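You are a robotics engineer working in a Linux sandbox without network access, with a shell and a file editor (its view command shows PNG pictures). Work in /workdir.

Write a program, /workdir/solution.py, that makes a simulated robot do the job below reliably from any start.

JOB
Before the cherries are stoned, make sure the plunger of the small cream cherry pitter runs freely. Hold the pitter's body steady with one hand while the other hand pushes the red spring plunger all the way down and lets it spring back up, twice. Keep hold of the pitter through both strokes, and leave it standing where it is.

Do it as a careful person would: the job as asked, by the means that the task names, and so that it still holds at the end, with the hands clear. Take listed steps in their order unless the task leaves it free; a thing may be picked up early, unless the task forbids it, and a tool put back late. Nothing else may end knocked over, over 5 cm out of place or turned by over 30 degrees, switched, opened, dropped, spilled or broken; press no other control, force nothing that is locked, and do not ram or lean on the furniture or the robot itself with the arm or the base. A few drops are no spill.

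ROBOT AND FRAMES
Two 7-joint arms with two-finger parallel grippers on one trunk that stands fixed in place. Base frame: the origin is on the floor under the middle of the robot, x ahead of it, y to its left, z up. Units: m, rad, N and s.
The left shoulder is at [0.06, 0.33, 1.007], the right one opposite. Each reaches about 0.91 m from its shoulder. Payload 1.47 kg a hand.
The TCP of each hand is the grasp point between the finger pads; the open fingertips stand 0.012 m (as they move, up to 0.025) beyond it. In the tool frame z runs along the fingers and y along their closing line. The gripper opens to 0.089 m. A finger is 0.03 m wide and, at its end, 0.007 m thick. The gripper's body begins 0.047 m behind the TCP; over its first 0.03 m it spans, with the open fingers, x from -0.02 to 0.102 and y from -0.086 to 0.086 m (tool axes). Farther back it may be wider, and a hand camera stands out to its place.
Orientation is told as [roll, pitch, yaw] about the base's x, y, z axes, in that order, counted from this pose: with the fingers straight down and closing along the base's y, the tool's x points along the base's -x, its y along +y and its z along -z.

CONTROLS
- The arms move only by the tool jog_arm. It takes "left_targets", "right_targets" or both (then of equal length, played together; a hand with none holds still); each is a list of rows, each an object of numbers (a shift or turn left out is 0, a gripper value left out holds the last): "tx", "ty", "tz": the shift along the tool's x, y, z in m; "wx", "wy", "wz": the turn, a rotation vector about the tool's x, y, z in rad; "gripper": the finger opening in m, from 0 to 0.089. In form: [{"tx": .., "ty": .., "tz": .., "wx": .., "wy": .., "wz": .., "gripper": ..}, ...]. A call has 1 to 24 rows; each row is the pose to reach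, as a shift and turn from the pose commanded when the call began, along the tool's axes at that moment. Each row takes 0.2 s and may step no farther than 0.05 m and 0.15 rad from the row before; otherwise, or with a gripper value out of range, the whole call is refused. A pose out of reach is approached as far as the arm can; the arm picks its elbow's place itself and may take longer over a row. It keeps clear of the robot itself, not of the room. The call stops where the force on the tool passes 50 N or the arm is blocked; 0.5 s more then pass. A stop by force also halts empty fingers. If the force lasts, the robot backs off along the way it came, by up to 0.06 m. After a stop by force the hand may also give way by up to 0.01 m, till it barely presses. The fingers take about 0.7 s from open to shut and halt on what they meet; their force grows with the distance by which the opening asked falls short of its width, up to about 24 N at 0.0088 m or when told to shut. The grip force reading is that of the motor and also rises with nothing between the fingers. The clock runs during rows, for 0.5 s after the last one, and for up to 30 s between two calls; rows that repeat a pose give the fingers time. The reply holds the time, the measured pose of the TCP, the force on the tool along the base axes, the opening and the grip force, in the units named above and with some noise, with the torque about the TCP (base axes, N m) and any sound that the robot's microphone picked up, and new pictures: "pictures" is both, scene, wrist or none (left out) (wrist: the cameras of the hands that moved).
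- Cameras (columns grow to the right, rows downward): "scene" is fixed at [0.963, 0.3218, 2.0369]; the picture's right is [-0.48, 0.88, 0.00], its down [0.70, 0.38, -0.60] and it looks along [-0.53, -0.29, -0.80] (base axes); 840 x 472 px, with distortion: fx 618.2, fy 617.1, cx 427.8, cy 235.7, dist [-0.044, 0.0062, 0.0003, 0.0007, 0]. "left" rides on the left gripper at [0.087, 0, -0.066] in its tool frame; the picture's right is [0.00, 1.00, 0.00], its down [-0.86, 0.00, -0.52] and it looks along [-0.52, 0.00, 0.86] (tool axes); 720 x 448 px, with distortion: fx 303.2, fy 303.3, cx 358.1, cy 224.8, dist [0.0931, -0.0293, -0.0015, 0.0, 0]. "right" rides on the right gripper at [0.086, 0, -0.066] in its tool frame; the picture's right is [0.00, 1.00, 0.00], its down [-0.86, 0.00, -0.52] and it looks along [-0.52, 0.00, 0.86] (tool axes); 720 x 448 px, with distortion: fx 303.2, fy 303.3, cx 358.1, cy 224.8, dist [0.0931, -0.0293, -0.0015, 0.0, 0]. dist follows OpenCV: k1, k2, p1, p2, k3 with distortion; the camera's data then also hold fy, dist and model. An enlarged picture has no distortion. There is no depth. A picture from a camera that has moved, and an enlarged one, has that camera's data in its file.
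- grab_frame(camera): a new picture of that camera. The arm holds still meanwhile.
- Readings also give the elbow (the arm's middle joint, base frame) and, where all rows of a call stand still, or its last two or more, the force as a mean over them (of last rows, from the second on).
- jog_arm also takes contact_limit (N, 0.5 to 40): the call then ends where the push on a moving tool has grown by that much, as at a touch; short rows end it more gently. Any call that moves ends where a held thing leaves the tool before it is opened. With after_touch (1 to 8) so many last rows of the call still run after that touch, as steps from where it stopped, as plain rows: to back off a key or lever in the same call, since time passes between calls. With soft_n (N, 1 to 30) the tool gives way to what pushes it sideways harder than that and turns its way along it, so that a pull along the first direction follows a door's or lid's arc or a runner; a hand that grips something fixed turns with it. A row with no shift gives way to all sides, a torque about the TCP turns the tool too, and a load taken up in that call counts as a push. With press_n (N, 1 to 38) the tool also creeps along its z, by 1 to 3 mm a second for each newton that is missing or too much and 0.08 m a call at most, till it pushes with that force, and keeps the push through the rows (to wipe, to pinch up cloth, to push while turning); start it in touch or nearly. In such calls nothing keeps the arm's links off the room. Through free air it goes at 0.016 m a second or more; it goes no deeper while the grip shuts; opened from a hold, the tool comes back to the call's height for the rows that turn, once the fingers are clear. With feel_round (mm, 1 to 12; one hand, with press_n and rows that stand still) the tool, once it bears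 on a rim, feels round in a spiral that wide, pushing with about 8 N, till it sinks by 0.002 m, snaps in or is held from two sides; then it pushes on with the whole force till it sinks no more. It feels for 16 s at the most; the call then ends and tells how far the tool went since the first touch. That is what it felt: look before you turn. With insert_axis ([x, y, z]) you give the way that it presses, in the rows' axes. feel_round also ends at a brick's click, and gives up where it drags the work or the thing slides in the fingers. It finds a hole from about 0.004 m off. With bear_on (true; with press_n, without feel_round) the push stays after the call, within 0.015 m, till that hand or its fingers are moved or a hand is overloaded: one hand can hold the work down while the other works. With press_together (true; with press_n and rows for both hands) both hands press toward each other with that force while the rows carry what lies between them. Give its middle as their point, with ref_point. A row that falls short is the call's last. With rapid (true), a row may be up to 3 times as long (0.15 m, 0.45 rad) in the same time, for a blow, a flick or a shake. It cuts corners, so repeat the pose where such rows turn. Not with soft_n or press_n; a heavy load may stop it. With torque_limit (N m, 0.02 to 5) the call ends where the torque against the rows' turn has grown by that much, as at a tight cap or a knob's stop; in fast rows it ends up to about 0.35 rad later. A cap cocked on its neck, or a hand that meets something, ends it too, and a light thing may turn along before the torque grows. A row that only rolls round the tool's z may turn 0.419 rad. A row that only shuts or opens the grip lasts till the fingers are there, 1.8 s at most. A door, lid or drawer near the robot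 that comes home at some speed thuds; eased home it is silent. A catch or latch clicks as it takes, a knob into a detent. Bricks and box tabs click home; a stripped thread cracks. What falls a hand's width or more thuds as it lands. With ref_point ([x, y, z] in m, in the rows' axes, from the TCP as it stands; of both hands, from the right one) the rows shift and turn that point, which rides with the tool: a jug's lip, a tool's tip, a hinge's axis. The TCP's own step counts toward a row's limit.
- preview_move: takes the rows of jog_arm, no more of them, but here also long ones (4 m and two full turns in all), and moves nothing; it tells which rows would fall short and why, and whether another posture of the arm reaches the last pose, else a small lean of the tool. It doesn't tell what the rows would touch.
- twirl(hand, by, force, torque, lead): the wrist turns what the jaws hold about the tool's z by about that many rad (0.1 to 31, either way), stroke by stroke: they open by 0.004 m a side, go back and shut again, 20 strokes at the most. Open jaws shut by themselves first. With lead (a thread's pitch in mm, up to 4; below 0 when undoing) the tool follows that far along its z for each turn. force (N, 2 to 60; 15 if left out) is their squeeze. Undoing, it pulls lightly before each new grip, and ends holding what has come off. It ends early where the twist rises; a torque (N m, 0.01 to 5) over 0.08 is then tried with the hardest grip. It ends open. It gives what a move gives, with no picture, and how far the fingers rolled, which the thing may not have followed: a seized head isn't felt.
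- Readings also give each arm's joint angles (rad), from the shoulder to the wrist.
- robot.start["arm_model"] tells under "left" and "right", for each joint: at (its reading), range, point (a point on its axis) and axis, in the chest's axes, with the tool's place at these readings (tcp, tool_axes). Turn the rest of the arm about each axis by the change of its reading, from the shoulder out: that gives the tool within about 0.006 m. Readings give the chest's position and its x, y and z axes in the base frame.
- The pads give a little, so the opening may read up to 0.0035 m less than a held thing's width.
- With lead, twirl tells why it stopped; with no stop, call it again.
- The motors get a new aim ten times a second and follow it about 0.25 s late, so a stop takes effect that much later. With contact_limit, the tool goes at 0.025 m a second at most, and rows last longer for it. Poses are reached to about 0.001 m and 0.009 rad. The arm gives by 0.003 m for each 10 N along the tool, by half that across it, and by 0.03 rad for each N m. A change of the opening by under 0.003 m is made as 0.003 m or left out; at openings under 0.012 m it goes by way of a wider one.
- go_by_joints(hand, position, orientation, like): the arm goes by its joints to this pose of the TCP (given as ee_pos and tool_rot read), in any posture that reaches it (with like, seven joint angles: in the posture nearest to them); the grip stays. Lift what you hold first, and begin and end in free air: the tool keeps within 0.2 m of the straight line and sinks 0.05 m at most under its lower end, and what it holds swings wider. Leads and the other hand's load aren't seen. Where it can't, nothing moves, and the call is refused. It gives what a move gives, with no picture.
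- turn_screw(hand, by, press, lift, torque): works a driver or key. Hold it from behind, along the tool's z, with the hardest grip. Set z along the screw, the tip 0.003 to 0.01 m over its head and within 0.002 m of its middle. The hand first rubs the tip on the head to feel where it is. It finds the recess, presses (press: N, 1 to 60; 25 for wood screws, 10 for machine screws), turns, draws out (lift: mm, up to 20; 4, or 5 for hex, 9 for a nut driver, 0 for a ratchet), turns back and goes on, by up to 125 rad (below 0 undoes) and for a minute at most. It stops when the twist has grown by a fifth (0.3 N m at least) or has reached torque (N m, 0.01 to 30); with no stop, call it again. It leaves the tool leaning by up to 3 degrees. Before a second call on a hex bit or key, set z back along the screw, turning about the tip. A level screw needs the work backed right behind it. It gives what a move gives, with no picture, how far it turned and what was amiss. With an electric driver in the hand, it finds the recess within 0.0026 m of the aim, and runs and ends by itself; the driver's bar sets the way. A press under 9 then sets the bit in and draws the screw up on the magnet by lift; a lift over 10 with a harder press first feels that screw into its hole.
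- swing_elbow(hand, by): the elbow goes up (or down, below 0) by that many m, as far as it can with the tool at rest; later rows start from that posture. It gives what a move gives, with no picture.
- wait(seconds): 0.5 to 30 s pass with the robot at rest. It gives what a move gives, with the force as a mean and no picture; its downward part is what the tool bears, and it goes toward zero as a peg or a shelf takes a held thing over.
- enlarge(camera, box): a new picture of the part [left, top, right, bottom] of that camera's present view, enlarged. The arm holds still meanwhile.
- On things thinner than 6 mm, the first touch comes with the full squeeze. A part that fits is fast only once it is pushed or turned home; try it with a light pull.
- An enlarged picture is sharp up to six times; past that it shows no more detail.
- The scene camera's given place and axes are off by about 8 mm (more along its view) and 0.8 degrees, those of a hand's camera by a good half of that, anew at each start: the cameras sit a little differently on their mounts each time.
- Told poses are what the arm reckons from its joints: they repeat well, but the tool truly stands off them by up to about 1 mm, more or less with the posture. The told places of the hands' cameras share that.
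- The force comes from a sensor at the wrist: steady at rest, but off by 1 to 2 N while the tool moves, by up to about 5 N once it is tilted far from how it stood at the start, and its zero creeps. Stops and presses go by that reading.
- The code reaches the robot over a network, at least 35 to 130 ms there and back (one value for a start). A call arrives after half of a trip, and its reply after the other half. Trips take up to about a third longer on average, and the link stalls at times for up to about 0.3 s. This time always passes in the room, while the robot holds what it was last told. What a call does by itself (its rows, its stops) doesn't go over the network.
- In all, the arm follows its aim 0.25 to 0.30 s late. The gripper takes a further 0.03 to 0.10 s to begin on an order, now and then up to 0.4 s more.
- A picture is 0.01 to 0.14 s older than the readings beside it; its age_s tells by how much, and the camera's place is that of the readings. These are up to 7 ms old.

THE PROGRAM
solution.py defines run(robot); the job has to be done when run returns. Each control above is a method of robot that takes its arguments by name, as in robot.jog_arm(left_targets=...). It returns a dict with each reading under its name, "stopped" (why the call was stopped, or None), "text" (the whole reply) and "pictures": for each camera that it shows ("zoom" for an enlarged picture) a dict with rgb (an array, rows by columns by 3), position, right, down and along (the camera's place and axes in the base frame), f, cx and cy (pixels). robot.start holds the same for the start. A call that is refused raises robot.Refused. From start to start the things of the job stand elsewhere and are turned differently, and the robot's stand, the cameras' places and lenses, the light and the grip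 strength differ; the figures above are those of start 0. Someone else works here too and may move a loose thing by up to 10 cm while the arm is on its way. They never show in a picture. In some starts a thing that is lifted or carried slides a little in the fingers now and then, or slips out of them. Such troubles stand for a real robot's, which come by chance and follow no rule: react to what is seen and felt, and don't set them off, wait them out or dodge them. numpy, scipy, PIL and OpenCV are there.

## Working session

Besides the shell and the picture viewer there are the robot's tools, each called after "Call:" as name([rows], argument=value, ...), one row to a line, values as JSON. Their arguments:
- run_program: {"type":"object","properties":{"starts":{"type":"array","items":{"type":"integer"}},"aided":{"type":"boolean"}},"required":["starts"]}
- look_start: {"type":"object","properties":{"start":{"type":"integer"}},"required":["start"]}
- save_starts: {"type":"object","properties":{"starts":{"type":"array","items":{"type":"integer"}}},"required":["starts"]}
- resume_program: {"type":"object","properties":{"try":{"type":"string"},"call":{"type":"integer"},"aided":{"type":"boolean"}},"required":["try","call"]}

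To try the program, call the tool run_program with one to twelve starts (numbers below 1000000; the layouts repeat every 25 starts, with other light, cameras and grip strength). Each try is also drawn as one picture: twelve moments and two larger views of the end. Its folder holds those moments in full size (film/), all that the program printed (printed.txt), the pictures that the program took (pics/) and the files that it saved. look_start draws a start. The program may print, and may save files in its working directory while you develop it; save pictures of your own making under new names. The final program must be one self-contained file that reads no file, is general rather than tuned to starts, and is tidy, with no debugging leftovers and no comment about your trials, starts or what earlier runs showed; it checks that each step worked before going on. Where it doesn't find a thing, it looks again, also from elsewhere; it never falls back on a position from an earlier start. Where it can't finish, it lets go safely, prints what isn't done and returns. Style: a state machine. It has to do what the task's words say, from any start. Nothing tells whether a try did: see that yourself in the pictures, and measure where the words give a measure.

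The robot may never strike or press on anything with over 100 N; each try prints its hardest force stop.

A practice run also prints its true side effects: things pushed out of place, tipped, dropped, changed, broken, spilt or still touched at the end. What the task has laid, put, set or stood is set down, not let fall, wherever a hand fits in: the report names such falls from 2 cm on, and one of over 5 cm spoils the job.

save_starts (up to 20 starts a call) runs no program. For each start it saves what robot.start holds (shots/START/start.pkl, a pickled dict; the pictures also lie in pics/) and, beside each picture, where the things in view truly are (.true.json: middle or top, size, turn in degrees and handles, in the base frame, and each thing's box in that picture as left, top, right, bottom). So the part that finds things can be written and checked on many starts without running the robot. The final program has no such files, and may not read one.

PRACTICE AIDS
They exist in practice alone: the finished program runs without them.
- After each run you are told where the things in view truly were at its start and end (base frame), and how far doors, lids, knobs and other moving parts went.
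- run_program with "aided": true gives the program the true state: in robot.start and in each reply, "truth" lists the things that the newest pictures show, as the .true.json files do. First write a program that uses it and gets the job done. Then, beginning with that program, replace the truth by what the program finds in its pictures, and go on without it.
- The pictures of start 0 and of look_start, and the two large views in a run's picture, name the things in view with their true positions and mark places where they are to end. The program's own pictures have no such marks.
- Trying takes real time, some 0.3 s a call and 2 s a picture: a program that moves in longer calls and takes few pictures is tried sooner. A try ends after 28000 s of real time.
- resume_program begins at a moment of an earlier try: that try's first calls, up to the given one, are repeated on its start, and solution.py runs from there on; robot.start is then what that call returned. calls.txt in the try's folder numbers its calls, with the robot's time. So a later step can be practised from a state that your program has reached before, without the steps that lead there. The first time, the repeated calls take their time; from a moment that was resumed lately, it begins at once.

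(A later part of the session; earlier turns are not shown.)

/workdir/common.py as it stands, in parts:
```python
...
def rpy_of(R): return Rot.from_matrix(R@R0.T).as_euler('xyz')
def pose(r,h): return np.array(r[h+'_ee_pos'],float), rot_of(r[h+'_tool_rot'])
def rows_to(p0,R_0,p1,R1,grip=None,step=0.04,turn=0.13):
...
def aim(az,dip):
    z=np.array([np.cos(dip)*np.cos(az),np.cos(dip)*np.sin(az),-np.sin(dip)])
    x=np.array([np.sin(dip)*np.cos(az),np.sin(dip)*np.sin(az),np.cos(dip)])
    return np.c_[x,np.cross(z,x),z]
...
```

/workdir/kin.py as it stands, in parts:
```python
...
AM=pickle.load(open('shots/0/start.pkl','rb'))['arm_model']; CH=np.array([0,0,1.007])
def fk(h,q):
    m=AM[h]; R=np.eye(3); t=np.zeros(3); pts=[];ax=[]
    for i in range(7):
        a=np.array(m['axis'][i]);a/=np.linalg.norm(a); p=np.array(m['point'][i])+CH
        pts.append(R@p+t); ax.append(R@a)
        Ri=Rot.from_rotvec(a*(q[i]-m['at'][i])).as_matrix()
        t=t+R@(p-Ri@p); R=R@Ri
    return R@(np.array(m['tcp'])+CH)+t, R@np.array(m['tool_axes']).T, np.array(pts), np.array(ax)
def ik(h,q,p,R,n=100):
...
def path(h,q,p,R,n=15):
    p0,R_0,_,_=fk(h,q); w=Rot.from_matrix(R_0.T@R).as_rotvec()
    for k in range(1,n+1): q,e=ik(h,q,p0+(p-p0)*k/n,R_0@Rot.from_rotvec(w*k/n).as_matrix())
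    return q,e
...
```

View /workdir/view/a.png

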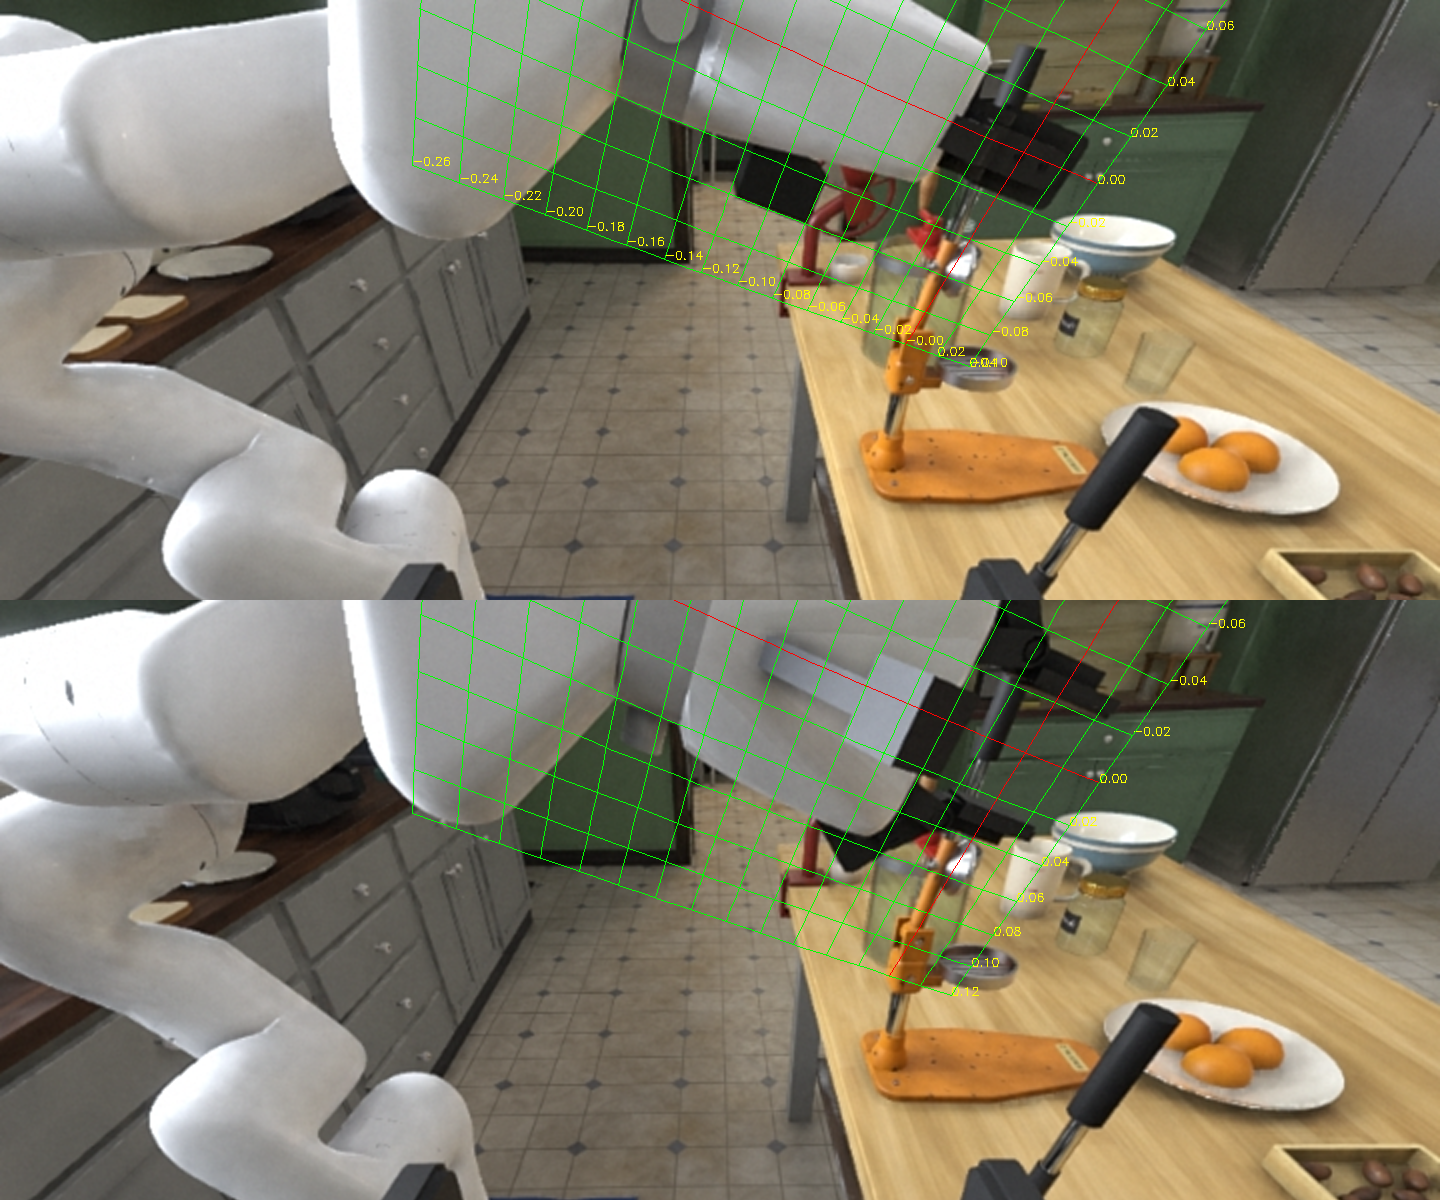

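View /workdir/view/b.png

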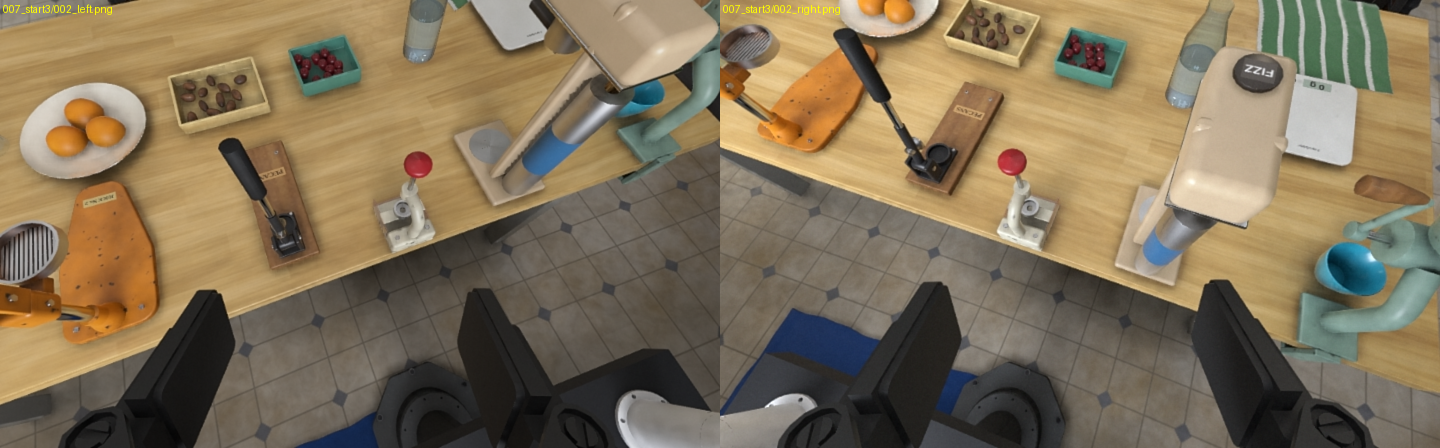

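```bash
cd /workdir; cat > clear.py <<'E'
from kin import *
from scipy.spatial import cKDTree
D=np.radians
def box(x,y,z,s=0.008):
    g=[np.linspace(a,b,max(2,int((b-a)/s)+2)) for a,b in (x,y,z)]
    P=np.stack(np.meshgrid(*g,indexing='ij'),-1); m=np.ones(P.shape[:3],bool); m[1:-1,1:-1,1:-1]=False
    return P[m]
def hand(g):
    k=0.07+0.016*g/0.089
    return np.vstack([box((-.015,.015),(-g/2-.015,g/2+.015),(-.03,.024)),box((-.012,.012),(-k,k),(-.06,-.035)),box((-.03,.03),(-.055,.055),(-.14,-.037)),box((-.06,-.03),(-.02,.02),(-.115,-.075)),box((.072,.103),(-.02,.02),(-.09,-.05)),box((.03,.08),(-.008,.008),(-.11,-.08))])
def seg(a,b,r,n=10): return np.c_[np.linspace(a,b,n),np.full(n,r)]
def body(h,q,g):
    p,R,pts,ax=fk(h,q); H=hand(g)@R.T+p
    S=[np.c_[H,np.zeros(len(H))],seg(p-.14*R[:,2],p-.23*R[:,2],.042),seg(p-.19*R[:,2],pts[5],.048),seg(pts[5]-.03*ax[5],pts[5]+.03*ax[5],.047)]
    w=pts[3]+((pts[5]-pts[3])@ax[4]*0)
    e2=pts[5]-ax[4]*np.sign((pts[5]-pts[3])@ax[4])*0.3425
    S+=[seg(pts[5],e2,.06,15),seg(e2,pts[3],.055),seg(pts[3],pts[0],.06)]
    return np.vstack(S)
def dist(A,B):
    best=9
    for rb in np.unique(B[:,3]):
        d,_=cKDTree(B[B[:,3]==rb,:3]).query(A[:,:3]); best=min(best,(d-A[:,3]-rb).min())
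    return best
def z0(P): return np.c_[P,np.zeros(len(P))]
def world(sx,sy):
    selt=np.vstack([z0(box((sx-.095,sx+.095),(sy-.06,sy+.06),(.9,.915))),z0(box((sx-.035,sx-.015),(sy-.043,sy+.043),(.9,1.2))),seg([sx-.063,sy,.92],[sx-.063,sy,1.17],.03,25),z0(box((sx-.085,sx+.075),(sy-.043,sy+.043),(1.2,1.265)))])
    lx,ly=sx-.039,sy+.48
    lev=np.vstack([z0(box((lx-.02,lx+.04),(ly-.025,ly+.025),(.9,.97))),seg([lx,ly,.959],[lx+.042,ly,1.2],.013,25)])
    tab=z0(box((sx-.115,1),(-.5,.5),(.86,.9),.015))
    return selt,lev,tab
pole=seg([0,0,.75],[0,0,1.6],.028,60)
CASES={'A':(.65,-.116,.595,-.25),'A2':(.7,-.111,.645,-.25),'A3':(.6,-.047,.545,-.2),'A4':(.65,-.16,.595,-.3),'B':(.7,.122,.645,-.25),'B2':(.65,.061,.595,-.3),'B3':(.6,.093,.545,-.25),'C':(.552,0,.595,-.25),'C2':(.762,0,.545,-.25),'C3':(.591,-.05,.645,-.3)}
S={'left':1,'right':-1}
QS={h:ik(h,[0.05,-0.72,0.2,1.85,0.2,1.1,-0.1],np.array([.4,.17*s,1.38]),aim(D(-20*s),D(38)))[0] for h,s in S.items()}
def ik_elbow(h,q,p,R,goal,n=60):
    q=np.array(q,float); rg=np.array(AM[h]['range'])
    for _ in range(n):
        q,e=ik(h,q,p,R); pp,RR,pts,ax=fk(h,q)
        J=np.r_[np.cross(ax,pp-pts).T,ax.T]; nul=np.linalg.svd(J)[2][-1]
        de=np.cross(ax[:3],pts[3]-pts[:3]).T@nul[:3]
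        st=np.clip(de@(goal-pts[3])/(de@de+1e-3),-.1,.1)
        if abs(st)<3e-3: break
        q=q+st*nul
    return ik(h,q,p,R)
def check(name,hd,ha,pd,pa,hz=.972,back=.006,elbow=None):
    kx,ky,sx,sy=CASES[name]; P='right' if name[0]=='B' else 'left'; H='left' if P=='right' else 'right'; s=S[P]
    RH=aim(D(-ha*s),D(hd)); RP=aim(D(-pa*s),D(pd)); post=np.array([kx-.052,ky,hz])-back*RH[:,2]
    q,e=path(H,QS[H],post-.14*RH[:,2]+[0,0,.05],RH)
    if elbow is not None: q,e=ik_elbow(H,q,post-.14*RH[:,2]+[0,0,.05],RH,np.array(elbow)*[1,S[H],1])
    q0=q
    qh,eh=path(H,q,post,RH,6)
    tip=RP@[-.015,0,.025]
    q1,e1=path(P,QS[P],np.array([kx,ky,1.16])-tip,RP,8); q2,e2=path(P,q1,np.array([kx,ky,1.056])-tip,RP,4)
    selt,lev,tab=world(sx,sy); BH=body(H,qh,.045); B1=body(P,q1,0); B2=body(P,q2,0)
    print(name,(hd,ha,pd,pa),'ik %.3f %.3f'%(eh,e1),'reach %.3f'%np.linalg.norm(fk(P,q1)[2][5]-fk(P,q1)[2][0]),'| H: selt %.3f lev %.3f tab %.3f pole %.3f %.3f'%(dist(BH,selt),dist(BH,lev),dist(BH,tab),dist(BH,pole),dist(body(H,q0,.045),pole)),'| P: selt %.3f lev %.3f'%(min(dist(B1,selt),dist(B2,selt)),min(dist(B1,lev),dist(B2,lev))),'| HP %.3f'%dist(B2,BH),np.round(q0,1),np.round(qh,1))
if __name__=='__main__':
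    np.set_printoptions(linewidth=200,suppress=True)
    check('A',20,0,45,30,.975,0)
    for el in (None,(0,.42,1.3)):
      for n in CASES:
        if n[0]=='C': check(n,15,0,48,20,elbow=el)
        else: check(n,15,12,48,38,elbow=el)
E
python3 clear.py
```

```text
A (20, 0, 45, 30) ik 0.000 0.000 reach 0.593 | H: selt 0.013 lev 0.243 tab 0.044 pole 0.038 0.053 | P: selt 0.042 lev 0.148 | HP 0.001 [-0.4 -0.9  1.1  2.8  0.3 -0.1  0.6] [-1.4 -0.8  1.8  2.5  0.2 -0.5  0.7]
A (15, 12, 48, 38) ik 0.000 0.000 reach 0.603 | H: selt 0.026 lev 0.231 tab 0.035 pole -0.044 -0.011 | P: selt 0.048 lev 0.138 | HP 0.009 [-0.6 -1.3  1.3  2.6  0.3  0.2  0.9] [-1.2 -1.2  1.7  2.4  0.3 -0.3  1. ]
A2 (15, 12, 48, 38) ik 0.000 0.000 reach 0.635 | H: selt 0.031 lev 0.226 tab 0.035 pole -0.008 -0.041 | P: selt 0.053 lev 0.139 | HP 0.009 [-0.8 -1.2  1.4  2.5  0.3  0.1  0.9] [-1.4 -1.2  1.8  2.3  0.3 -0.3  1. ]
A3 (15, 12, 48, 38) ik 0.000 0.000 reach 0.534 | H: selt 0.043 lev 0.212 tab 0.035 pole -0.079 -0.035 | P: selt 0.067 lev 0.139 | HP 0.009 [-0.5 -1.4  1.4  2.5  0.3  0.4  1. ] [-1.  -1.3  1.7  2.4  0.4  0.   1.1]
A4 (15, 12, 48, 38) ik 0.000 0.000 reach 0.627 | H: selt 0.031 lev 0.225 tab 0.035 pole -0.019 0.010 | P: selt 0.054 lev 0.126 | HP 0.009 [-0.5 -1.2  1.3  2.8  0.4  0.1  0.8] [-1.3 -1.1  1.7  2.5  0.3 -0.4  0.9]
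B (15, 12, 48, 38) ik 0.000 0.000 reach 0.640 | H: selt 0.230 lev 0.016 tab 0.035 pole -0.003 -0.036 | P: selt 0.090 lev 0.053 | HP 0.009 [-0.8 -1.2  1.4  2.6  0.3  0.   0.9] [-1.4 -1.1  1.8  2.3  0.3 -0.3  1. ]
B2 (15, 12, 48, 38) ik 0.000 0.000 reach 0.575 | H: selt 0.220 lev 0.027 tab 0.035 pole -0.068 -0.039 | P: selt 0.102 lev 0.064 | HP 0.009 [-0.6 -1.3  1.4  2.5  0.3  0.3  1. ] [-1.2 -1.3  1.7  2.3  0.3 -0.1  1.1]
B3 (15, 12, 48, 38) ik 0.000 0.000 reach 0.557 | H: selt 0.203 lev 0.045 tab 0.035 pole -0.079 -0.004 | P: selt 0.068 lev 0.081 | HP 0.009 [-0.4 -1.4  1.3  2.7  0.4  0.4  1. ] [-1.  -1.2  1.7  2.5  0.4 -0.1  1. ]
C (15, 0, 48, 20) ik 0.000 0.000 reach 0.487 | H: selt 0.132 lev 0.148 tab 0.053 pole -0.062 -0.004 | P: selt 0.148 lev 0.143 | HP 0.008 [-0.2 -1.4  1.3  2.6  0.4  0.3  0.9] [-0.8 -1.2  1.7  2.5  0.5 -0.2  0.9]
C2 (15, 0, 48, 20) ik 0.000 0.000 reach 0.634 | H: selt 0.091 lev 0.151 tab 0.023 pole 0.047 -0.067 | P: selt 0.173 lev 0.031 | HP 0.009 [-1.  -1.   1.6  2.3  0.3 -0.1  0.8] [-1.6 -1.2  1.9  1.9  0.2 -0.3  0.9]
C3 (15, 0, 48, 20) ik 0.000 0.000 reach 0.540 | H: selt 0.136 lev 0.154 tab 0.053 pole -0.077 0.027 | P: selt 0.149 lev 0.147 | HP 0.008 [-0.3 -1.3  1.3  2.8  0.4  0.1  0.8] [-1.  -1.1  1.7  2.5  0.4 -0.4  0.9]
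A (15, 12, 48, 38) ik 0.000 0.000 reach 0.603 | H: selt 0.026 lev 0.231 tab 0.035 pole 0.209 0.154 | P: selt 0.048 lev 0.138 | HP 0.009 [ 1.  -0.3 -0.   2.5 -1.6  1.1  2.1] [ 0.8  0.1 -0.2  2.3 -2.   0.9  2.5]
A2 (15, 12, 48, 38) ik 0.000 0.000 reach 0.635 | H: selt 0.031 lev 0.226 tab 0.035 pole 0.199 0.186 | P: selt 0.053 lev 0.139 | HP 0.009 [ 1.1 -0.2 -0.3  2.4 -1.7  1.   2.2] [ 0.9  0.3 -0.4  2.1 -2.   0.7  2.5]
A3 (15, 12, 48, 38) ik 0.000 0.000 reach 0.534 | H: selt 0.043 lev 0.212 tab 0.035 pole 0.183 0.083 | P: selt 0.067 lev 0.139 | HP 0.009 [ 0.8 -0.2  0.4  2.4 -1.4  1.2  2.2] [ 0.6  0.1  0.2  2.3 -1.8  1.   2.4]
A4 (15, 12, 48, 38) ik 0.000 0.000 reach 0.627 | H: selt 0.031 lev 0.225 tab 0.035 pole 0.225 0.178 | P: selt 0.054 lev 0.126 | HP 0.009 [ 1.  -0.5 -0.1  2.6 -1.7  1.   2.1] [ 0.8  0.  -0.3  2.4 -2.1  0.8  2.5]
B (15, 12, 48, 38) ik 0.000 0.000 reach 0.640 | H: selt 0.230 lev 0.016 tab 0.035 pole 0.203 0.191 | P: selt 0.090 lev 0.053 | HP 0.009 [ 1.1 -0.2 -0.3  2.4 -1.7  1.   2.2] [ 0.9  0.2 -0.4  2.1 -2.   0.7  2.5]
B2 (15, 12, 48, 38) ik 0.000 0.000 reach 0.575 | H: selt 0.220 lev 0.027 tab 0.035 pole 0.198 0.127 | P: selt 0.102 lev 0.064 | HP 0.009 [ 0.9 -0.2  0.1  2.4 -1.5  1.1  2.2] [ 0.7  0.2 -0.   2.2 -1.9  0.9  2.4]
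B3 (15, 12, 48, 38) ik 0.000 0.000 reach 0.557 | H: selt 0.203 lev 0.045 tab 0.035 pole 0.194 0.103 | P: selt 0.068 lev 0.081 | HP 0.009 [ 1.  -0.3  0.2  2.5 -1.5  1.2  2.1] [ 0.8  0.  -0.   2.4 -1.9  1.   2.4]
C (15, 0, 48, 20) ik 0.000 0.000 reach 0.487 | H: selt 0.132 lev 0.148 tab 0.053 pole 0.159 0.058 | P: selt 0.148 lev 0.143 | HP 0.008 [ 1.  -0.4  0.3  2.5 -1.5  1.1  2.1] [ 0.8  0.   0.1  2.4 -1.9  1.   2.4]
C2 (15, 0, 48, 20) ik 0.000 0.000 reach 0.634 | H: selt 0.068 lev 0.151 tab 0.035 pole 0.209 0.192 | P: selt 0.173 lev 0.031 | HP 0.009 [-2.3 -0.   3.1  2.1 -1.8  0.8  2.2] [-2.4 -0.5  3.   1.7 -2.1  0.6  2.4]
C3 (15, 0, 48, 20) ik 0.000 0.000 reach 0.540 | H: selt 0.136 lev 0.154 tab 0.053 pole 0.194 0.113 | P: selt 0.149 lev 0.147 | HP 0.008 [ 1.  -0.5  0.1  2.6 -1.6  1.   2.1] [ 0.9  0.  -0.1  2.4 -2.1  0.8  2.5]
```

```bash
cd /workdir; cat > scan.py <<'E'
from clear import *
H=hand(.022); Pn=hand(0); t=None
for hd,hz,back in ((20,.975,0),(15,.972,.006),(12,.968,.008),(10,.968,.01),(8,.97,.01)):
  for ha in (0,12):
    RH=aim(D(-ha),D(hd)); A=H@RH.T+np.array([-.052,0,hz])-back*RH[:,2]; t=cKDTree(A)
    out=[]
    for pd in (42,46,50,55):
      for pa in (20,40):
        RP=aim(D(-pa),D(pd)); B=Pn@RP.T+np.array([0,0,1.056])-RP@[-.015,0,.025]
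        d,i=t.query(B); out.append('%d/%d %.3f'%(pd,pa,d.min()))
    print(hd,hz,back,ha,'low %.3f'%A[:,2].min(),' '.join(out),Pn[d.argmin()].round(3),H[i[d.argmin()]].round(3))
E
python3 scan.py
```

```text
20 0.975 0 0 low 0.944 42/20 0.001 42/40 0.002 46/20 0.002 46/40 0.002 50/20 0.003 50/40 0.004 55/20 0.011 55/40 0.007 [-0.03   0.055 -0.037] [ 0.103  0.013 -0.058]
20 0.975 0 12 low 0.944 42/20 0.002 42/40 0.001 46/20 0.002 46/40 0.002 50/20 0.002 50/40 0.002 55/20 0.011 55/40 0.007 [-0.03   0.055 -0.037] [ 0.103  0.013 -0.058]
15 0.972 0.006 0 low 0.935 42/20 0.002 42/40 0.001 46/20 0.005 46/40 0.005 50/20 0.012 50/40 0.010 55/20 0.021 55/40 0.014 [-0.03   0.055 -0.037] [ 0.103  0.013 -0.05 ]
15 0.972 0.006 12 low 0.935 42/20 0.001 42/40 0.004 46/20 0.005 46/40 0.007 50/20 0.012 50/40 0.011 55/20 0.021 55/40 0.016 [-0.03   0.055 -0.037] [ 0.103  0.013 -0.05 ]
12 0.968 0.008 0 low 0.927 42/20 0.006 42/40 0.011 46/20 0.013 46/40 0.014 50/20 0.020 50/40 0.018 55/20 0.029 55/40 0.023 [-0.03   0.055 -0.037] [ 0.103  0.013 -0.05 ]
12 0.968 0.008 12 low 0.927 42/20 0.005 42/40 0.012 46/20 0.013 46/40 0.016 50/20 0.020 50/40 0.020 55/20 0.029 55/40 0.025 [-0.03   0.055 -0.037] [ 0.103  0.013 -0.05 ]
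10 0.968 0.01 0 low 0.924 42/20 0.008 42/40 0.016 46/20 0.016 46/40 0.020 50/20 0.023 50/40 0.023 55/20 0.031 55/40 0.028 [-0.03   0.055 -0.037] [ 0.103  0.013 -0.05 ]
10 0.968 0.01 12 low 0.924 42/20 0.007 42/40 0.017 46/20 0.015 46/40 0.021 50/20 0.022 50/40 0.025 55/20 0.031 55/40 0.030 [-0.03   0.055 -0.037] [ 0.103  0.013 -0.05 ]
8 0.97 0.01 0 low 0.922 42/20 0.009 42/40 0.018 46/20 0.016 46/40 0.023 50/20 0.023 50/40 0.026 55/20 0.032 55/40 0.031 [-0.03   0.055 -0.037] [ 0.103  0.013 -0.05 ]
8 0.97 0.01 12 low 0.922 42/20 0.008 42/40 0.019 46/20 0.015 46/40 0.024 50/20 0.023 50/40 0.028 55/20 0.032 55/40 0.033 [-0.03   0.055 -0.037] [ 0.103  0.013 -0.05 ]
```

```bash
cd /workdir; cat > scan2.py <<'E'
from clear import *
np.set_printoptions(linewidth=200,suppress=True,precision=2)
QU={h:ik_elbow(h,QS[h],np.array([.4,.16*s,1.38]),aim(D(-15*s),D(38)),np.array([0,.42*s,1.3]))[0] for h,s in S.items()}
print(QU, fk('left',QU['left'])[2][3])
def trace(h,q,p,R,n=8):
    p0,Ra,_,_=fk(h,q); w=Rot.from_matrix(Ra.T@R).as_rotvec(); out=[]; emax=0
    for k in range(1,n+1):
        q,e=ik(h,q,p0+(p-p0)*k/n,Ra@Rot.from_rotvec(w*k/n).as_matrix()); out.append(q); emax=max(emax,e)
    return out,emax
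for name,(kx,ky,sx,sy) in CASES.items():
    P='right' if name[0]=='B' else 'left'; H='left' if P=='right' else 'right'; s=S[P]
    ha,pa=(0,17) if name[0]=='C' else (12,35); pd=48
    RH=aim(D(-ha*s),D(12)); RP=aim(D(-pa*s),D(pd)); post=np.array([kx-.052,ky,.968])-.008*RH[:,2]; fw=aim(D(-ha*s),0)[:,2]
    stand=post-.11*fw+[0,0,.11]
    entry=stand-max(0,(stand[0]-.38))/fw[0]*fw; entry[2]=1.17
    ws=world(sx,sy)
    tip=RP@[-.015,0,.025]; hover=np.array([kx,ky,1.122+.03])-tip-.12*RP[:,2]
    b,eb=trace(P,QU[P],hover,RP); b2,e2=trace(P,b[-1],np.array([kx,ky,1.135])-tip,RP,4); b3,e3=trace(P,b2[-1],np.array([kx,ky,1.056])-tip,RP,4)
    a,ea=trace(H,QU[H],entry,RH); a2,_=trace(H,a[-1],stand,RH,4); a3,_=trace(H,a2[-1],post,RH,4)
    BP0=body(P,QU[P],.089); BPh=body(P,b[-1],.089)
    f=lambda h,qs,g,o:min(dist(body(h,q,g),o) for q in qs)
    print(name,'e %.3f %.3f'%(ea,max(eb,e2)),'H in:',np.array([f(H,a,.089,o) for o in (*ws[:2],pole,BP0)])*100,'H lane',np.array([f(H,a2+a3,.05,o) for o in (*ws,pole,BPh)])*100,'P',np.array([f(P,b+b2+b3,0,o) for o in (*ws[:2],body(H,a3[-1],.022))])*100,'%.3f'%f(P,b,0,body(H,a2[-1],.05)),a[-1],a3[-1])
E
python3 scan2.py
```

```text
{'left': array([ 0.88, -0.68, -0.12,  1.82, -0.5 ,  1.18,  0.49]), 'right': array([ 0.88, -0.68, -0.12,  1.82, -0.5 ,  1.18,  0.49])} [-0.03  0.44  1.27]
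A e 0.000 0.000 H in: [ 9.61 28.83  7.02 14.05] H lane [ 2.79 22.6   2.66  8.87  9.67] P [ 4.54 17.13  1.98] 0.101 [ 0.36 -0.71  0.64  2.46 -1.09  0.94  1.75] [-0.09  0.16  0.75  2.32 -2.06  1.04  2.46]
A2 e 0.000 0.000 H in: [14.32 30.79  6.09 13.51] H lane [ 3.2  22.11  2.68  8.83 10.1 ] P [ 5.04 17.58  1.98] 0.101 [ 0.35 -0.65  0.68  2.42 -1.1   0.98  1.78] [-0.05  0.3   0.67  2.17 -2.13  1.04  2.4 ]
A3 e 0.000 0.000 H in: [ 4.49 25.4   3.9  11.39] H lane [ 4.44 20.72  2.66  5.    8.02] P [ 6.43 15.68  1.97] 0.101 [ 0.33 -0.49  0.78  2.28 -1.14  1.1   1.84] [ 0.05  0.22  0.85  2.3  -1.9   1.23  2.41]
A4 e 0.000 0.000 H in: [10.95 28.35 10.06 15.58] H lane [ 3.28 22.    2.66 11.74  9.68] P [ 5.14 15.78  1.98] 0.101 [ 0.38 -0.86  0.54  2.59 -1.07  0.85  1.68] [-0.14  0.07  0.69  2.4  -2.14  0.94  2.53]
B e 0.000 0.000 H in: [26.19 23.6   6.72 13.89] H lane [22.73  1.51  2.66  9.4  10.1 ] P [12.33  4.92  1.98] 0.101 [ 0.36 -0.69  0.65  2.45 -1.09  0.95  1.76] [-0.07  0.28  0.66  2.19 -2.14  1.01  2.42]
B2 e 0.000 0.000 H in: [23.1  18.54  4.02 11.62] H lane [21.66  2.59  2.66  6.09  9.67] P [13.08  6.02  1.98] 0.101 [ 0.34 -0.51  0.78  2.29 -1.13  1.09  1.83] [ 0.03  0.29  0.76  2.21 -2.    1.17  2.39]
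B3 e 0.000 0.000 H in: [19.73 14.95  6.27 13.62] H lane [19.93  4.39  2.66  7.22  8.01] P [9.98 7.82 1.98] 0.101 [ 0.36 -0.67  0.67  2.43 -1.09  0.97  1.77] [-0.08  0.08  0.86  2.41 -1.93  1.1   2.47]
C e 0.000 0.000 H in: [10.27 23.87  6.63 11.45] H lane [12.97 14.81  5.02  6.4   3.63] P [14.6  14.53  1.64] 0.097 [ 0.36 -0.61  0.66  2.4  -1.2   0.79  1.79] [-0.04  0.12  1.01  2.39 -1.98  1.11  2.46]
C2 e 0.000 0.000 H in: [ 6.37 20.5   6.63 11.45] H lane [ 2.53 13.81  2.68  9.72  9.73] P [16.95  7.16  1.65] 0.094 [ 0.36 -0.61  0.66  2.4  -1.2   0.79  1.79] [ 0.06  0.59  0.66  1.81 -2.28  0.94  2.26]
C3 e 0.000 0.000 H in: [15.79 27.68  9.3  13.82] H lane [13.39 15.4   5.05 10.26  5.73] P [14.62 14.86  1.64] 0.097 [ 0.37 -0.78  0.55  2.54 -1.16  0.66  1.71] [-0.14  0.05  0.92  2.42 -2.12  0.96  2.53]
```

```bash
cd /workdir; cat common.py > solution.py; cat >> solution.py <<'E'
import pickle
D=np.radians
np.set_printoptions(precision=4,suppress=True,linewidth=200)
S={'left':1,'right':-1}
class W:
    def __init__(s,robot): s.robot=robot; s.r=robot.start; s.log=[('start',robot.start)]; s.K=None
    def note(s,tag):
        if s.r.get('pictures'): s.log.append((tag,dict(s.r)))
        for t in s.r.get('truth') or []:
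            if t['name']=='pitter plunger':
                K=np.array([*t['centre'][:2],1.122])
                if s.K is not None and np.linalg.norm(K-s.K)>.003: print('MOVED',tag,s.K,K)
                s.K=K
    def move(s,goals,pictures='none',tag='',**kw):
        n=1
        for h,(p,R,g) in goals.items(): n=max(n,len(rows_to(*pose(s.r,h),p,R)))
        a={}
        for h,(p,R,g) in goals.items():
            p0,Ra=pose(s.r,h); v=np.r_[Ra.T@(p-p0),Rot.from_matrix(Ra.T@R).as_rotvec()]
            a[h+'_targets']=[dict(zip(['tx','ty','tz','wx','wy','wz','gripper'],map(float,np.r_[v*k/n,g]))) for k in range(1,n+1)]
        s.r=s.robot.jog_arm(pictures=pictures,**a,**kw); s.note(tag)
        for h,(p,R,g) in goals.items():
            p0,Ra=pose(s.r,h)
            if np.linalg.norm(p0-p)>.003 or s.r['stopped'] or tag in('around','hover'):
              print(tag,h,'err',p0-p,'q',np.round(s.r[h+'_joint angles'],1),'el',np.round(s.r[h+'_elbow'],2),s.r['stopped'])
        return s.r
def run(robot):
    w=W(robot); w.note('s')
    try: job(robot,w)
    finally: pickle.dump(w.log,open('log.pkl','wb'))
def job(robot,w):
    T={t['name']:t for t in robot.start['truth']}
    w.move({h:(np.array([.3,.22*s,1.32]),aim(-s*np.pi/2,np.pi/2),.089) for h,s in S.items()},tag='half')
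    sv={h:(np.array([.4,.16*s,1.38]),aim(D(-15*s),D(38)),.089) for h,s in S.items()}
    for h,(p,R,g) in sv.items():
        w.r=robot.go_by_joints(hand=h,position=p.tolist(),orientation=rpy_of(R).tolist(),like=[.88,-.68,-.12,1.82,-.5,1.18,.49])
    w.move(sv,'both','survey')
    for attempt in range(3):
        K=w.K.copy()
        gap={'left':T['pecan sheller lever']['pivot'][1]-K[1]-.04,'right':K[1]-T['seltzer maker']['centre'][1]-.06}
        P='left' if gap['left']+.04>gap['right'] else 'right'; H='left' if P=='right' else 'right'; s=S[P]
        ha=np.interp(gap[H],[.05,.07,.15],[22,13,6]); pa=np.interp(gap[P],[.1,.19,.28],[10,17,35])
        RH=aim(D(-ha*s),D(12)); RP=aim(D(-pa*s),D(48)); post=K+[-.052,0,-.154]-.008*RH[:,2]; fw=aim(D(-ha*s),0)[:,2]
        stand=post-.11*fw+[0,0,.11]
        entry=stand-max(0,(stand[0]-.38))/fw[0]*fw; entry[2]=1.17
        tip=RP@[-.015,0,.025]; hover=K+[0,0,.03]-tip-.12*RP[:,2]
        w.move({H:(entry,RH,.089)},'both','entry')
        w.move({H:(stand,RH,.089),P:(hover,RP,.089)},'both','hover')
        if np.linalg.norm(K-w.K)>.003: w.move({H:(entry,RH,.089)}); w.move(sv,'both','survey'); continue
        w.move({H:(post-.055*fw+[0,0,.01],RH,.05),P:(hover,RP,.089)},'both','near')
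        if np.linalg.norm(K-w.K)>.003: w.move({H:(stand,RH,.089)});w.move({H:(entry,RH,.089)}); w.move(sv,'both','survey'); continue
        w.move({H:(post,RH,.05)},'both','around',contact_limit=4)
        break
    w.r=robot.jog_arm(**{H+'_targets':[{'gripper':g} for g in (.04,.033,.027,.022,.016,.01,0,0)]},pictures='wrist'); w.note('grip')
    print('grip',w.r[H+'_grip_width'],w.r[H+'_wrist_force'],w.r[H+'_torque'])
    w.move({P:(K+[0,0,.02]-tip-.06*RP[:,2],RP,0)},'both','over')
    w.move({P:(K+[0,0,.012]-tip,RP,0)},'none','ready')
    for k in range(2):
        p0,Ra=pose(w.r,P); rows=lambda zs:{P+'_targets':[dict(zip(['tx','ty','tz'],map(float,Ra.T@[0,0,z]))) for z in zs]}
        w.r=robot.jog_arm(**rows([*np.linspace(-.011,-.088,8),-.088,-.088]),pictures='both' if k==0 else 'none'); w.note('down')
        p1,R1=pose(w.r,P); print('down',p1+R1@[-.015,0,.025]-K,w.r[P+'_wrist_force'],w.r[H+'_wrist_force'],w.r['stopped'], 'short' in w.r['text'])
        w.r=robot.jog_arm(**rows(np.linspace(.022,.088,4)))
    w.move({P:(K+[0,0,.02]-tip-.06*RP[:,2],RP,0)},'both','over2')
    w.r=robot.jog_arm(**{H+'_targets':[{'gripper':g} for g in (.03,.04,.05)]})
    w.move({H:(post-.055*fw+[0,0,.01],RH,.05),P:(hover,RP,0)}); w.move({H:(stand,RH,.05)})
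E
```

```text
(no output)
```

Call:
run_program(starts=[2,19,20], aided=true)

```text
start 2: the program ran to its end; ended at 49 s after 19 calls; force stops 0; side effects: none; picture: runs/008_start2/film.png
truly, at the start (base frame, m): cherry pitter middle [0.751, 0.0, 0.969], turned 90.0 degrees; pitter plunger middle [0.762, 0.0, 1.096], slid to -0.0 (shut 0.0, open 0.066); gas key middle [0.58, -0.25, 1.262], slid to -0.0 (shut 0.0, open 0.002); seltzer maker middle [0.545, -0.25, 1.08], turned 90.0 degrees; pecan sheller lever middle [0.528, 0.23, 1.082], turned to 80.0 degrees (shut 0.0, open 80.0); sealing collar middle [0.584, -0.25, 1.198], slid to 0.0006 (shut 0.0, open 0.037)
truly, at the end (base frame, m): cherry pitter middle [0.751, 0.0, 0.969], turned 90.0 degrees; pitter plunger middle [0.762, 0.0, 1.096], slid to -0.0 (shut 0.0, open 0.066); pecan sheller lever middle [0.528, 0.23, 1.082], turned to 80.0 degrees (shut 0.0, open 80.0); seltzer maker middle [0.545, -0.25, 1.08], turned 90.0 degrees; pecan sheller middle [0.62, 0.23, 0.937], turned 90.0 degrees; sealing collar middle [0.584, -0.25, 1.198], slid to 0.0006 (shut 0.0, open 0.037); cherry middle [0.891, -0.004, 0.917], turned 60.0 degrees; cherry middle [0.89, 0.026, 0.917], turned -65.0 degrees; cherry middle [0.891, 0.054, 0.917], turned 75.0 degrees; gas key middle [0.58, -0.25, 1.262], slid to -0.0 (shut 0.0, open 0.002); cherry middle [0.911, 0.012, 0.917], turned 64.0 degrees; cherry middle [0.917, -0.012, 0.917], turned 113.0 degrees; cherry middle [0.923, 0.075, 0.917], turned -165.0 degrees; cherry punnet middle [0.93, 0.02, 0.917], turned -90.0 degrees; cherry middle [0.934, 0.024, 0.917], turned 82.0 degrees; cherry middle [0.939, -0.001, 0.917], turned -177.0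 degrees
truly, parts that move: pitter plunger slides from 0 (shut) to 66 (open) mm: -0 at the start, -0 to -0 on the way, -0 at the end; gas key slides from 0 (shut) to 2 (open) mm: -0 at the start, -0 to -0 on the way, -0 at the end; pecan sheller lever turns from 0 (shut) to 80 (open) degrees: 80 at the start, 80 to 80 on the way, 80 at the end; sealing collar slides from 0 (shut) to 37 (open) mm: 0.6 at the start, 0.6 to 0.6 on the way, 0.6 at the end; ice crusher crank turns from 0 (shut) to 360 (open) degrees: -0 at the start, -0 to -0 on the way, -0 at the end; citrus press lever turns from 0 (shut) to 80 (open) degrees: 80 at the start, 80 to 80 on the way, 80 at the end
entry right err [ 0.0078 -0.0644  0.0699] q [-1.  -1.2  0.7  1.8 -2.1 -1.1  3.1] el [-0.05 -0.09  1.14] None
hover right err [-0.1367 -0.0283  0.107 ] q [-1.2 -1.4  0.8  1.8 -1.9 -1.   3. ] el [-0.01 -0.05  1.09] None
hover left err [-0.2082  0.1003  0.0826] q [-2.2 -0.5  1.5  0.5 -2.1 -1.6  3. ] el [0.18 0.25 1.27] None
near right err [-0.1673 -0.0198  0.1813] q [-1.2 -1.4  0.8  1.9 -1.8 -0.9  3. ] el [ 0.   -0.05  1.08] None
near left err [-0.2045  0.0982  0.0812] q [-2.2 -0.5  1.5  0.5 -2.1 -1.6  3. ] el [0.18 0.25 1.27] None
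around right err [-0.1009 -0.0059  0.0867] q [-1.5 -1.6  1.1  1.8 -1.6 -0.7  3.1] el [ 0.07 -0.03  1.03] None
grip 0.0 [-0.5, -0.5, -0.4] [0.0, -0.09, 0.07]
over left err [-0.2368  0.107   0.132 ] q [-2.2 -0.5  1.5  0.5 -2.1 -1.6  3. ] el [0.18 0.25 1.26] None
ready left err [-0.2622  0.1139  0.1744] q [-2.2 -0.6  1.3  0.5 -2.  -1.6  3. ] el [0.19 0.24 1.26] None
down [-0.2587  0.1127  0.0994] [0.2, -0.1, -0.3] [-0.3, -0.6, -0.5] None False
down [-0.2588  0.1126  0.0993] [0.0, 0.0, -0.2] [-0.4, -0.5, -0.5] None False
over2 left err [-0.2172  0.0994  0.1169] q [-2.2 -0.6  1.4  0.5 -2.  -1.6  3. ] el [0.19 0.23 1.26] None
 right err [-0.0428 -0.0107  0.0705] q [-1.5 -1.6  1.1  1.8 -1.6 -0.7  3.1] el [ 0.07 -0.03  1.02] None
 left err [-0.1765  0.0863  0.061 ] q [-2.2 -0.6  1.4  0.5 -1.9 -1.6  3. ] el [0.19 0.24 1.26] None
 right err [ 0.0119 -0.0167 -0.0284] q [-1.5 -1.6  1.1  1.8 -1.6 -0.7  3.1] el [ 0.08 -0.03  1.02] None

start 19: the program ran to its end; ended at 51 s after 19 calls; force stops 0; side effects: none; picture: runs/008_start19/film.png
truly, at the start (base frame, m): cherry pitter middle [0.689, 0.122, 0.969], turned 90.0 degrees; pitter plunger middle [0.7, 0.122, 1.096], slid to -0.0 (shut 0.0, open 0.066); pecan sheller lever middle [0.628, 0.23, 1.082], turned to 80.0 degrees (shut 0.0, open 80.0); seltzer maker middle [0.645, -0.25, 1.08], turned 90.0 degrees; gas key middle [0.68, -0.25, 1.262], slid to -0.0 (shut 0.0, open 0.002)
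truly, at the end (base frame, m): cherry pitter middle [0.689, 0.123, 0.969], turned 91.0 degrees; pitter plunger middle [0.7, 0.123, 1.096], slid to -0.0 (shut 0.0, open 0.066); pecan sheller lever middle [0.628, 0.23, 1.082], turned to 80.0 degrees (shut 0.0, open 80.0); gas key middle [0.68, -0.25, 1.262], slid to -0.0 (shut 0.0, open 0.002); pecan sheller middle [0.72, 0.23, 0.937], turned 90.0 degrees; sealing collar middle [0.684, -0.25, 1.198], slid to 0.0006 (shut 0.0, open 0.037); seltzer maker middle [0.645, -0.25, 1.08], turned 90.0 degrees
truly, parts that move: pitter plunger slides from 0 (shut) to 66 (open) mm: -0 at the start, -0 to -0 on the way, -0 at the end; pecan sheller lever turns from 0 (shut) to 80 (open) degrees: 80 at the start, 80 to 80 on the way, 80 at the end; gas key slides from 0 (shut) to 2 (open) mm: -0 at the start, -0 to -0 on the way, -0 at the end; sealing collar slides from 0 (shut) to 37 (open) mm: 0.6 at the start, 0.6 to 0.6 on the way, 0.6 at the end
entry left err [0.0064 0.03   0.0617] q [-1.  -1.3  0.6  1.9 -2.2 -1.1  3. ] el [-0.05  0.08  1.12] None
hover left err [-0.0984 -0.0047  0.1011] q [-1.2 -1.5  0.7  2.  -2.  -1.   3. ] el [-0.03  0.05  1.08] None
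hover right err [-0.1701 -0.1719  0.0809] q [-2.1 -0.5  1.6  0.5 -2.2 -1.6  3. ] el [ 0.18 -0.24  1.27] None
near left err [-0.13   -0.0156  0.1719] q [-1.2 -1.5  0.8  2.1 -1.9 -0.9  3. ] el [-0.02  0.05  1.06] None
near right err [-0.1626 -0.1647  0.0759] q [-2.2 -0.5  1.6  0.5 -2.1 -1.6  3. ] el [ 0.18 -0.24  1.26] None
around left err [-0.0001  0.0003  0.0003] q [-1.4 -1.6  1.4  2.1 -1.3 -0.4  2.8] el [0.07 0.03 1.02] None
grip 0.0215 [0.7, -0.6, 0.1] [-0.19, 0.1, 0.1]
over right err [-0.1898 -0.1822  0.1259] q [-2.1 -0.5  1.5  0.5 -2.  -1.6  3. ] el [ 0.18 -0.23  1.26] None
ready right err [-0.2122 -0.195   0.1688] q [-2.1 -0.6  1.3  0.6 -1.9 -1.6  2.9] el [ 0.18 -0.22  1.26] None
down [-0.2086 -0.1945  0.0941] [-0.1, -0.3, 0.0] [1.9, -0.6, 0.3] None False
down [-0.2081 -0.1947  0.094 ] [0.1, -0.2, 0.2] [1.5, -0.1, -0.1] None False
over2 right err [-0.1749 -0.1665  0.1108] q [-2.1 -0.6  1.4  0.5 -1.9 -1.6  3. ] el [ 0.19 -0.22  1.26] None
 left err [ 0.0442  0.0111 -0.0084] q [-1.4 -1.5  1.4  2.1 -1.3 -0.4  2.7] el [0.06 0.03 1.03] None
 right err [-0.1405 -0.1419  0.056 ] q [-2.2 -0.6  1.4  0.5 -1.9 -1.6  3. ] el [ 0.19 -0.23  1.25] None

start 20: the program crashed; ended at 3 s after 2 calls; force stops 0; side effects: none; picture: runs/008_start20/film.png
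truly, at the start (base frame, m): cherry pitter middle [0.589, -0.116, 0.969], turned 90.0 degrees; pitter plunger middle [0.6, -0.116, 1.096], slid to -0.0 (shut 0.0, open 0.066); gas key middle [0.58, -0.25, 1.262], slid to -0.0 (shut 0.0, open 0.002); seltzer maker middle [0.545, -0.25, 1.08], turned 90.0 degrees; sealing collar middle [0.584, -0.25, 1.198], slid to 0.0006 (shut 0.0, open 0.037); pecan sheller lever middle [0.528, 0.23, 1.082], turned to 80.0 degrees (shut 0.0, open 80.0); ice crusher crank middle [0.57, -0.467, 1.129], turned to -0.0 degrees (shut 0.0, open 360.0)
truly, at the end (base frame, m): cherry pitter middle [0.589, -0.116, 0.969], turned 90.0 degrees; pitter plunger middle [0.6, -0.116, 1.096], slid to -0.0 (shut 0.0, open 0.066); gas key middle [0.58, -0.25, 1.262], slid to -0.0 (shut 0.0, open 0.002); seltzer maker middle [0.545, -0.25, 1.08], turned 90.0 degrees; sealing collar middle [0.584, -0.25, 1.198], slid to 0.0006 (shut 0.0, open 0.037); pecan sheller lever middle [0.528, 0.23, 1.082], turned to 80.0 degrees (shut 0.0, open 80.0); ice crusher crank middle [0.57, -0.467, 1.129], turned to -0.0 degrees (shut 0.0, open 360.0)
truly, parts that move: pitter plunger slides from 0 (shut) to 66 (open) mm: -0 at the start, -0 to -0 on the way, -0 at the end; gas key slides from 0 (shut) to 2 (open) mm: -0 at the start, -0 to -0 on the way, -0 at the end; sealing collar slides from 0 (shut) to 37 (open) mm: 0.6 at the start, 0.6 to 0.6 on the way, 0.6 at the end; pecan sheller lever turns from 0 (shut) to 80 (open) degrees: 80 at the start, 80 to 80 on the way, 80 at the end; ice crusher crank turns from 0 (shut) to 360 (open) degrees: -0 at the start, -0 to -0 on the way, -0 at the end
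Traceback (most recent call last):
  File "solution.py", line 52, in run
    try: job(robot,w)
         ~~~^^^^^^^^^
  File "solution.py", line 59, in job
    w.r=robot.go_by_joints(hand=h,position=p.tolist(),orientation=rpy_of(R).tolist(),like=[.88,-.68,-.12,1.82,-.5,1.18,.49])
        ~~~~~~~~~~~~~~~~~~^^^^^^^^^^^^^^^^^^^^^^^^^^^^^^^^^^^^^^^^^^^^^^^^^^^^^^^^^^^^^^^^^^^^^^^^^^^^^^^^^^^^^^^^^^^^^^^^^^
Refused: it found no way there; nothing moved
```

```bash
cd /workdir; cat runs/008_start2/calls.txt | head -8; python3 - <<'E'
import pickle
from common import *
for n in ('2','19'):
  L=pickle.load(open('runs/008_start%s/log.pkl'%n,'rb'))
  for t,r in L[:2]:
    print(t,[(r[h+'_joint angles'],r[h+'_ee_pos'],r[h+'_tool_rot']) for h in ('left','right')])
print(rpy_of(aim(np.radians(-15),np.radians(38))))
E
```

```text
1 3.2 s jog_arm
2 10.4 s go_by_joints
3 17.6 s go_by_joints
4 18.5 s jog_arm
5 20.3 s jog_arm
6 21.9 s jog_arm
7 23.3 s jog_arm
8 30.4 s jog_arm
start [([0.808, -0.288, -0.063, 1.377, -0.019, 2.053, -2.402], [0.2943, 0.1257, 1.2835], [-0.002, 0.0, 0.0]), ([0.827, -0.321, -0.082, 1.405, -0.03, 2.058, -2.407], [0.2899, -0.1364, 1.2831], [-0.002, 0.0, 0.0])]
s [([0.808, -0.288, -0.063, 1.377, -0.019, 2.053, -2.402], [0.2943, 0.1257, 1.2835], [-0.002, 0.0, 0.0]), ([0.827, -0.321, -0.082, 1.405, -0.03, 2.058, -2.407], [0.2899, -0.1364, 1.2831], [-0.002, 0.0, 0.0])]
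start [([1.251, -0.506, -0.461, 1.463, -0.257, 2.126, -2.436], [0.3127, 0.2355, 1.2829], [0.0, 0.0, 0.0]), ([0.689, -0.175, 0.065, 1.272, 0.014, 2.046, -2.382], [0.3078, -0.089, 1.2832], [0.0, 0.002, 0.0])]
s [([1.251, -0.506, -0.461, 1.463, -0.257, 2.126, -2.436], [0.3127, 0.2355, 1.2829], [0.0, 0.0, 0.0]), ([0.689, -0.175, 0.065, 1.272, 0.014, 2.046, -2.382], [0.3078, -0.089, 1.2832], [0.0, 0.002, 0.0])]
[-2.22044605e-16  9.07571211e-01  2.87979327e+00]
```

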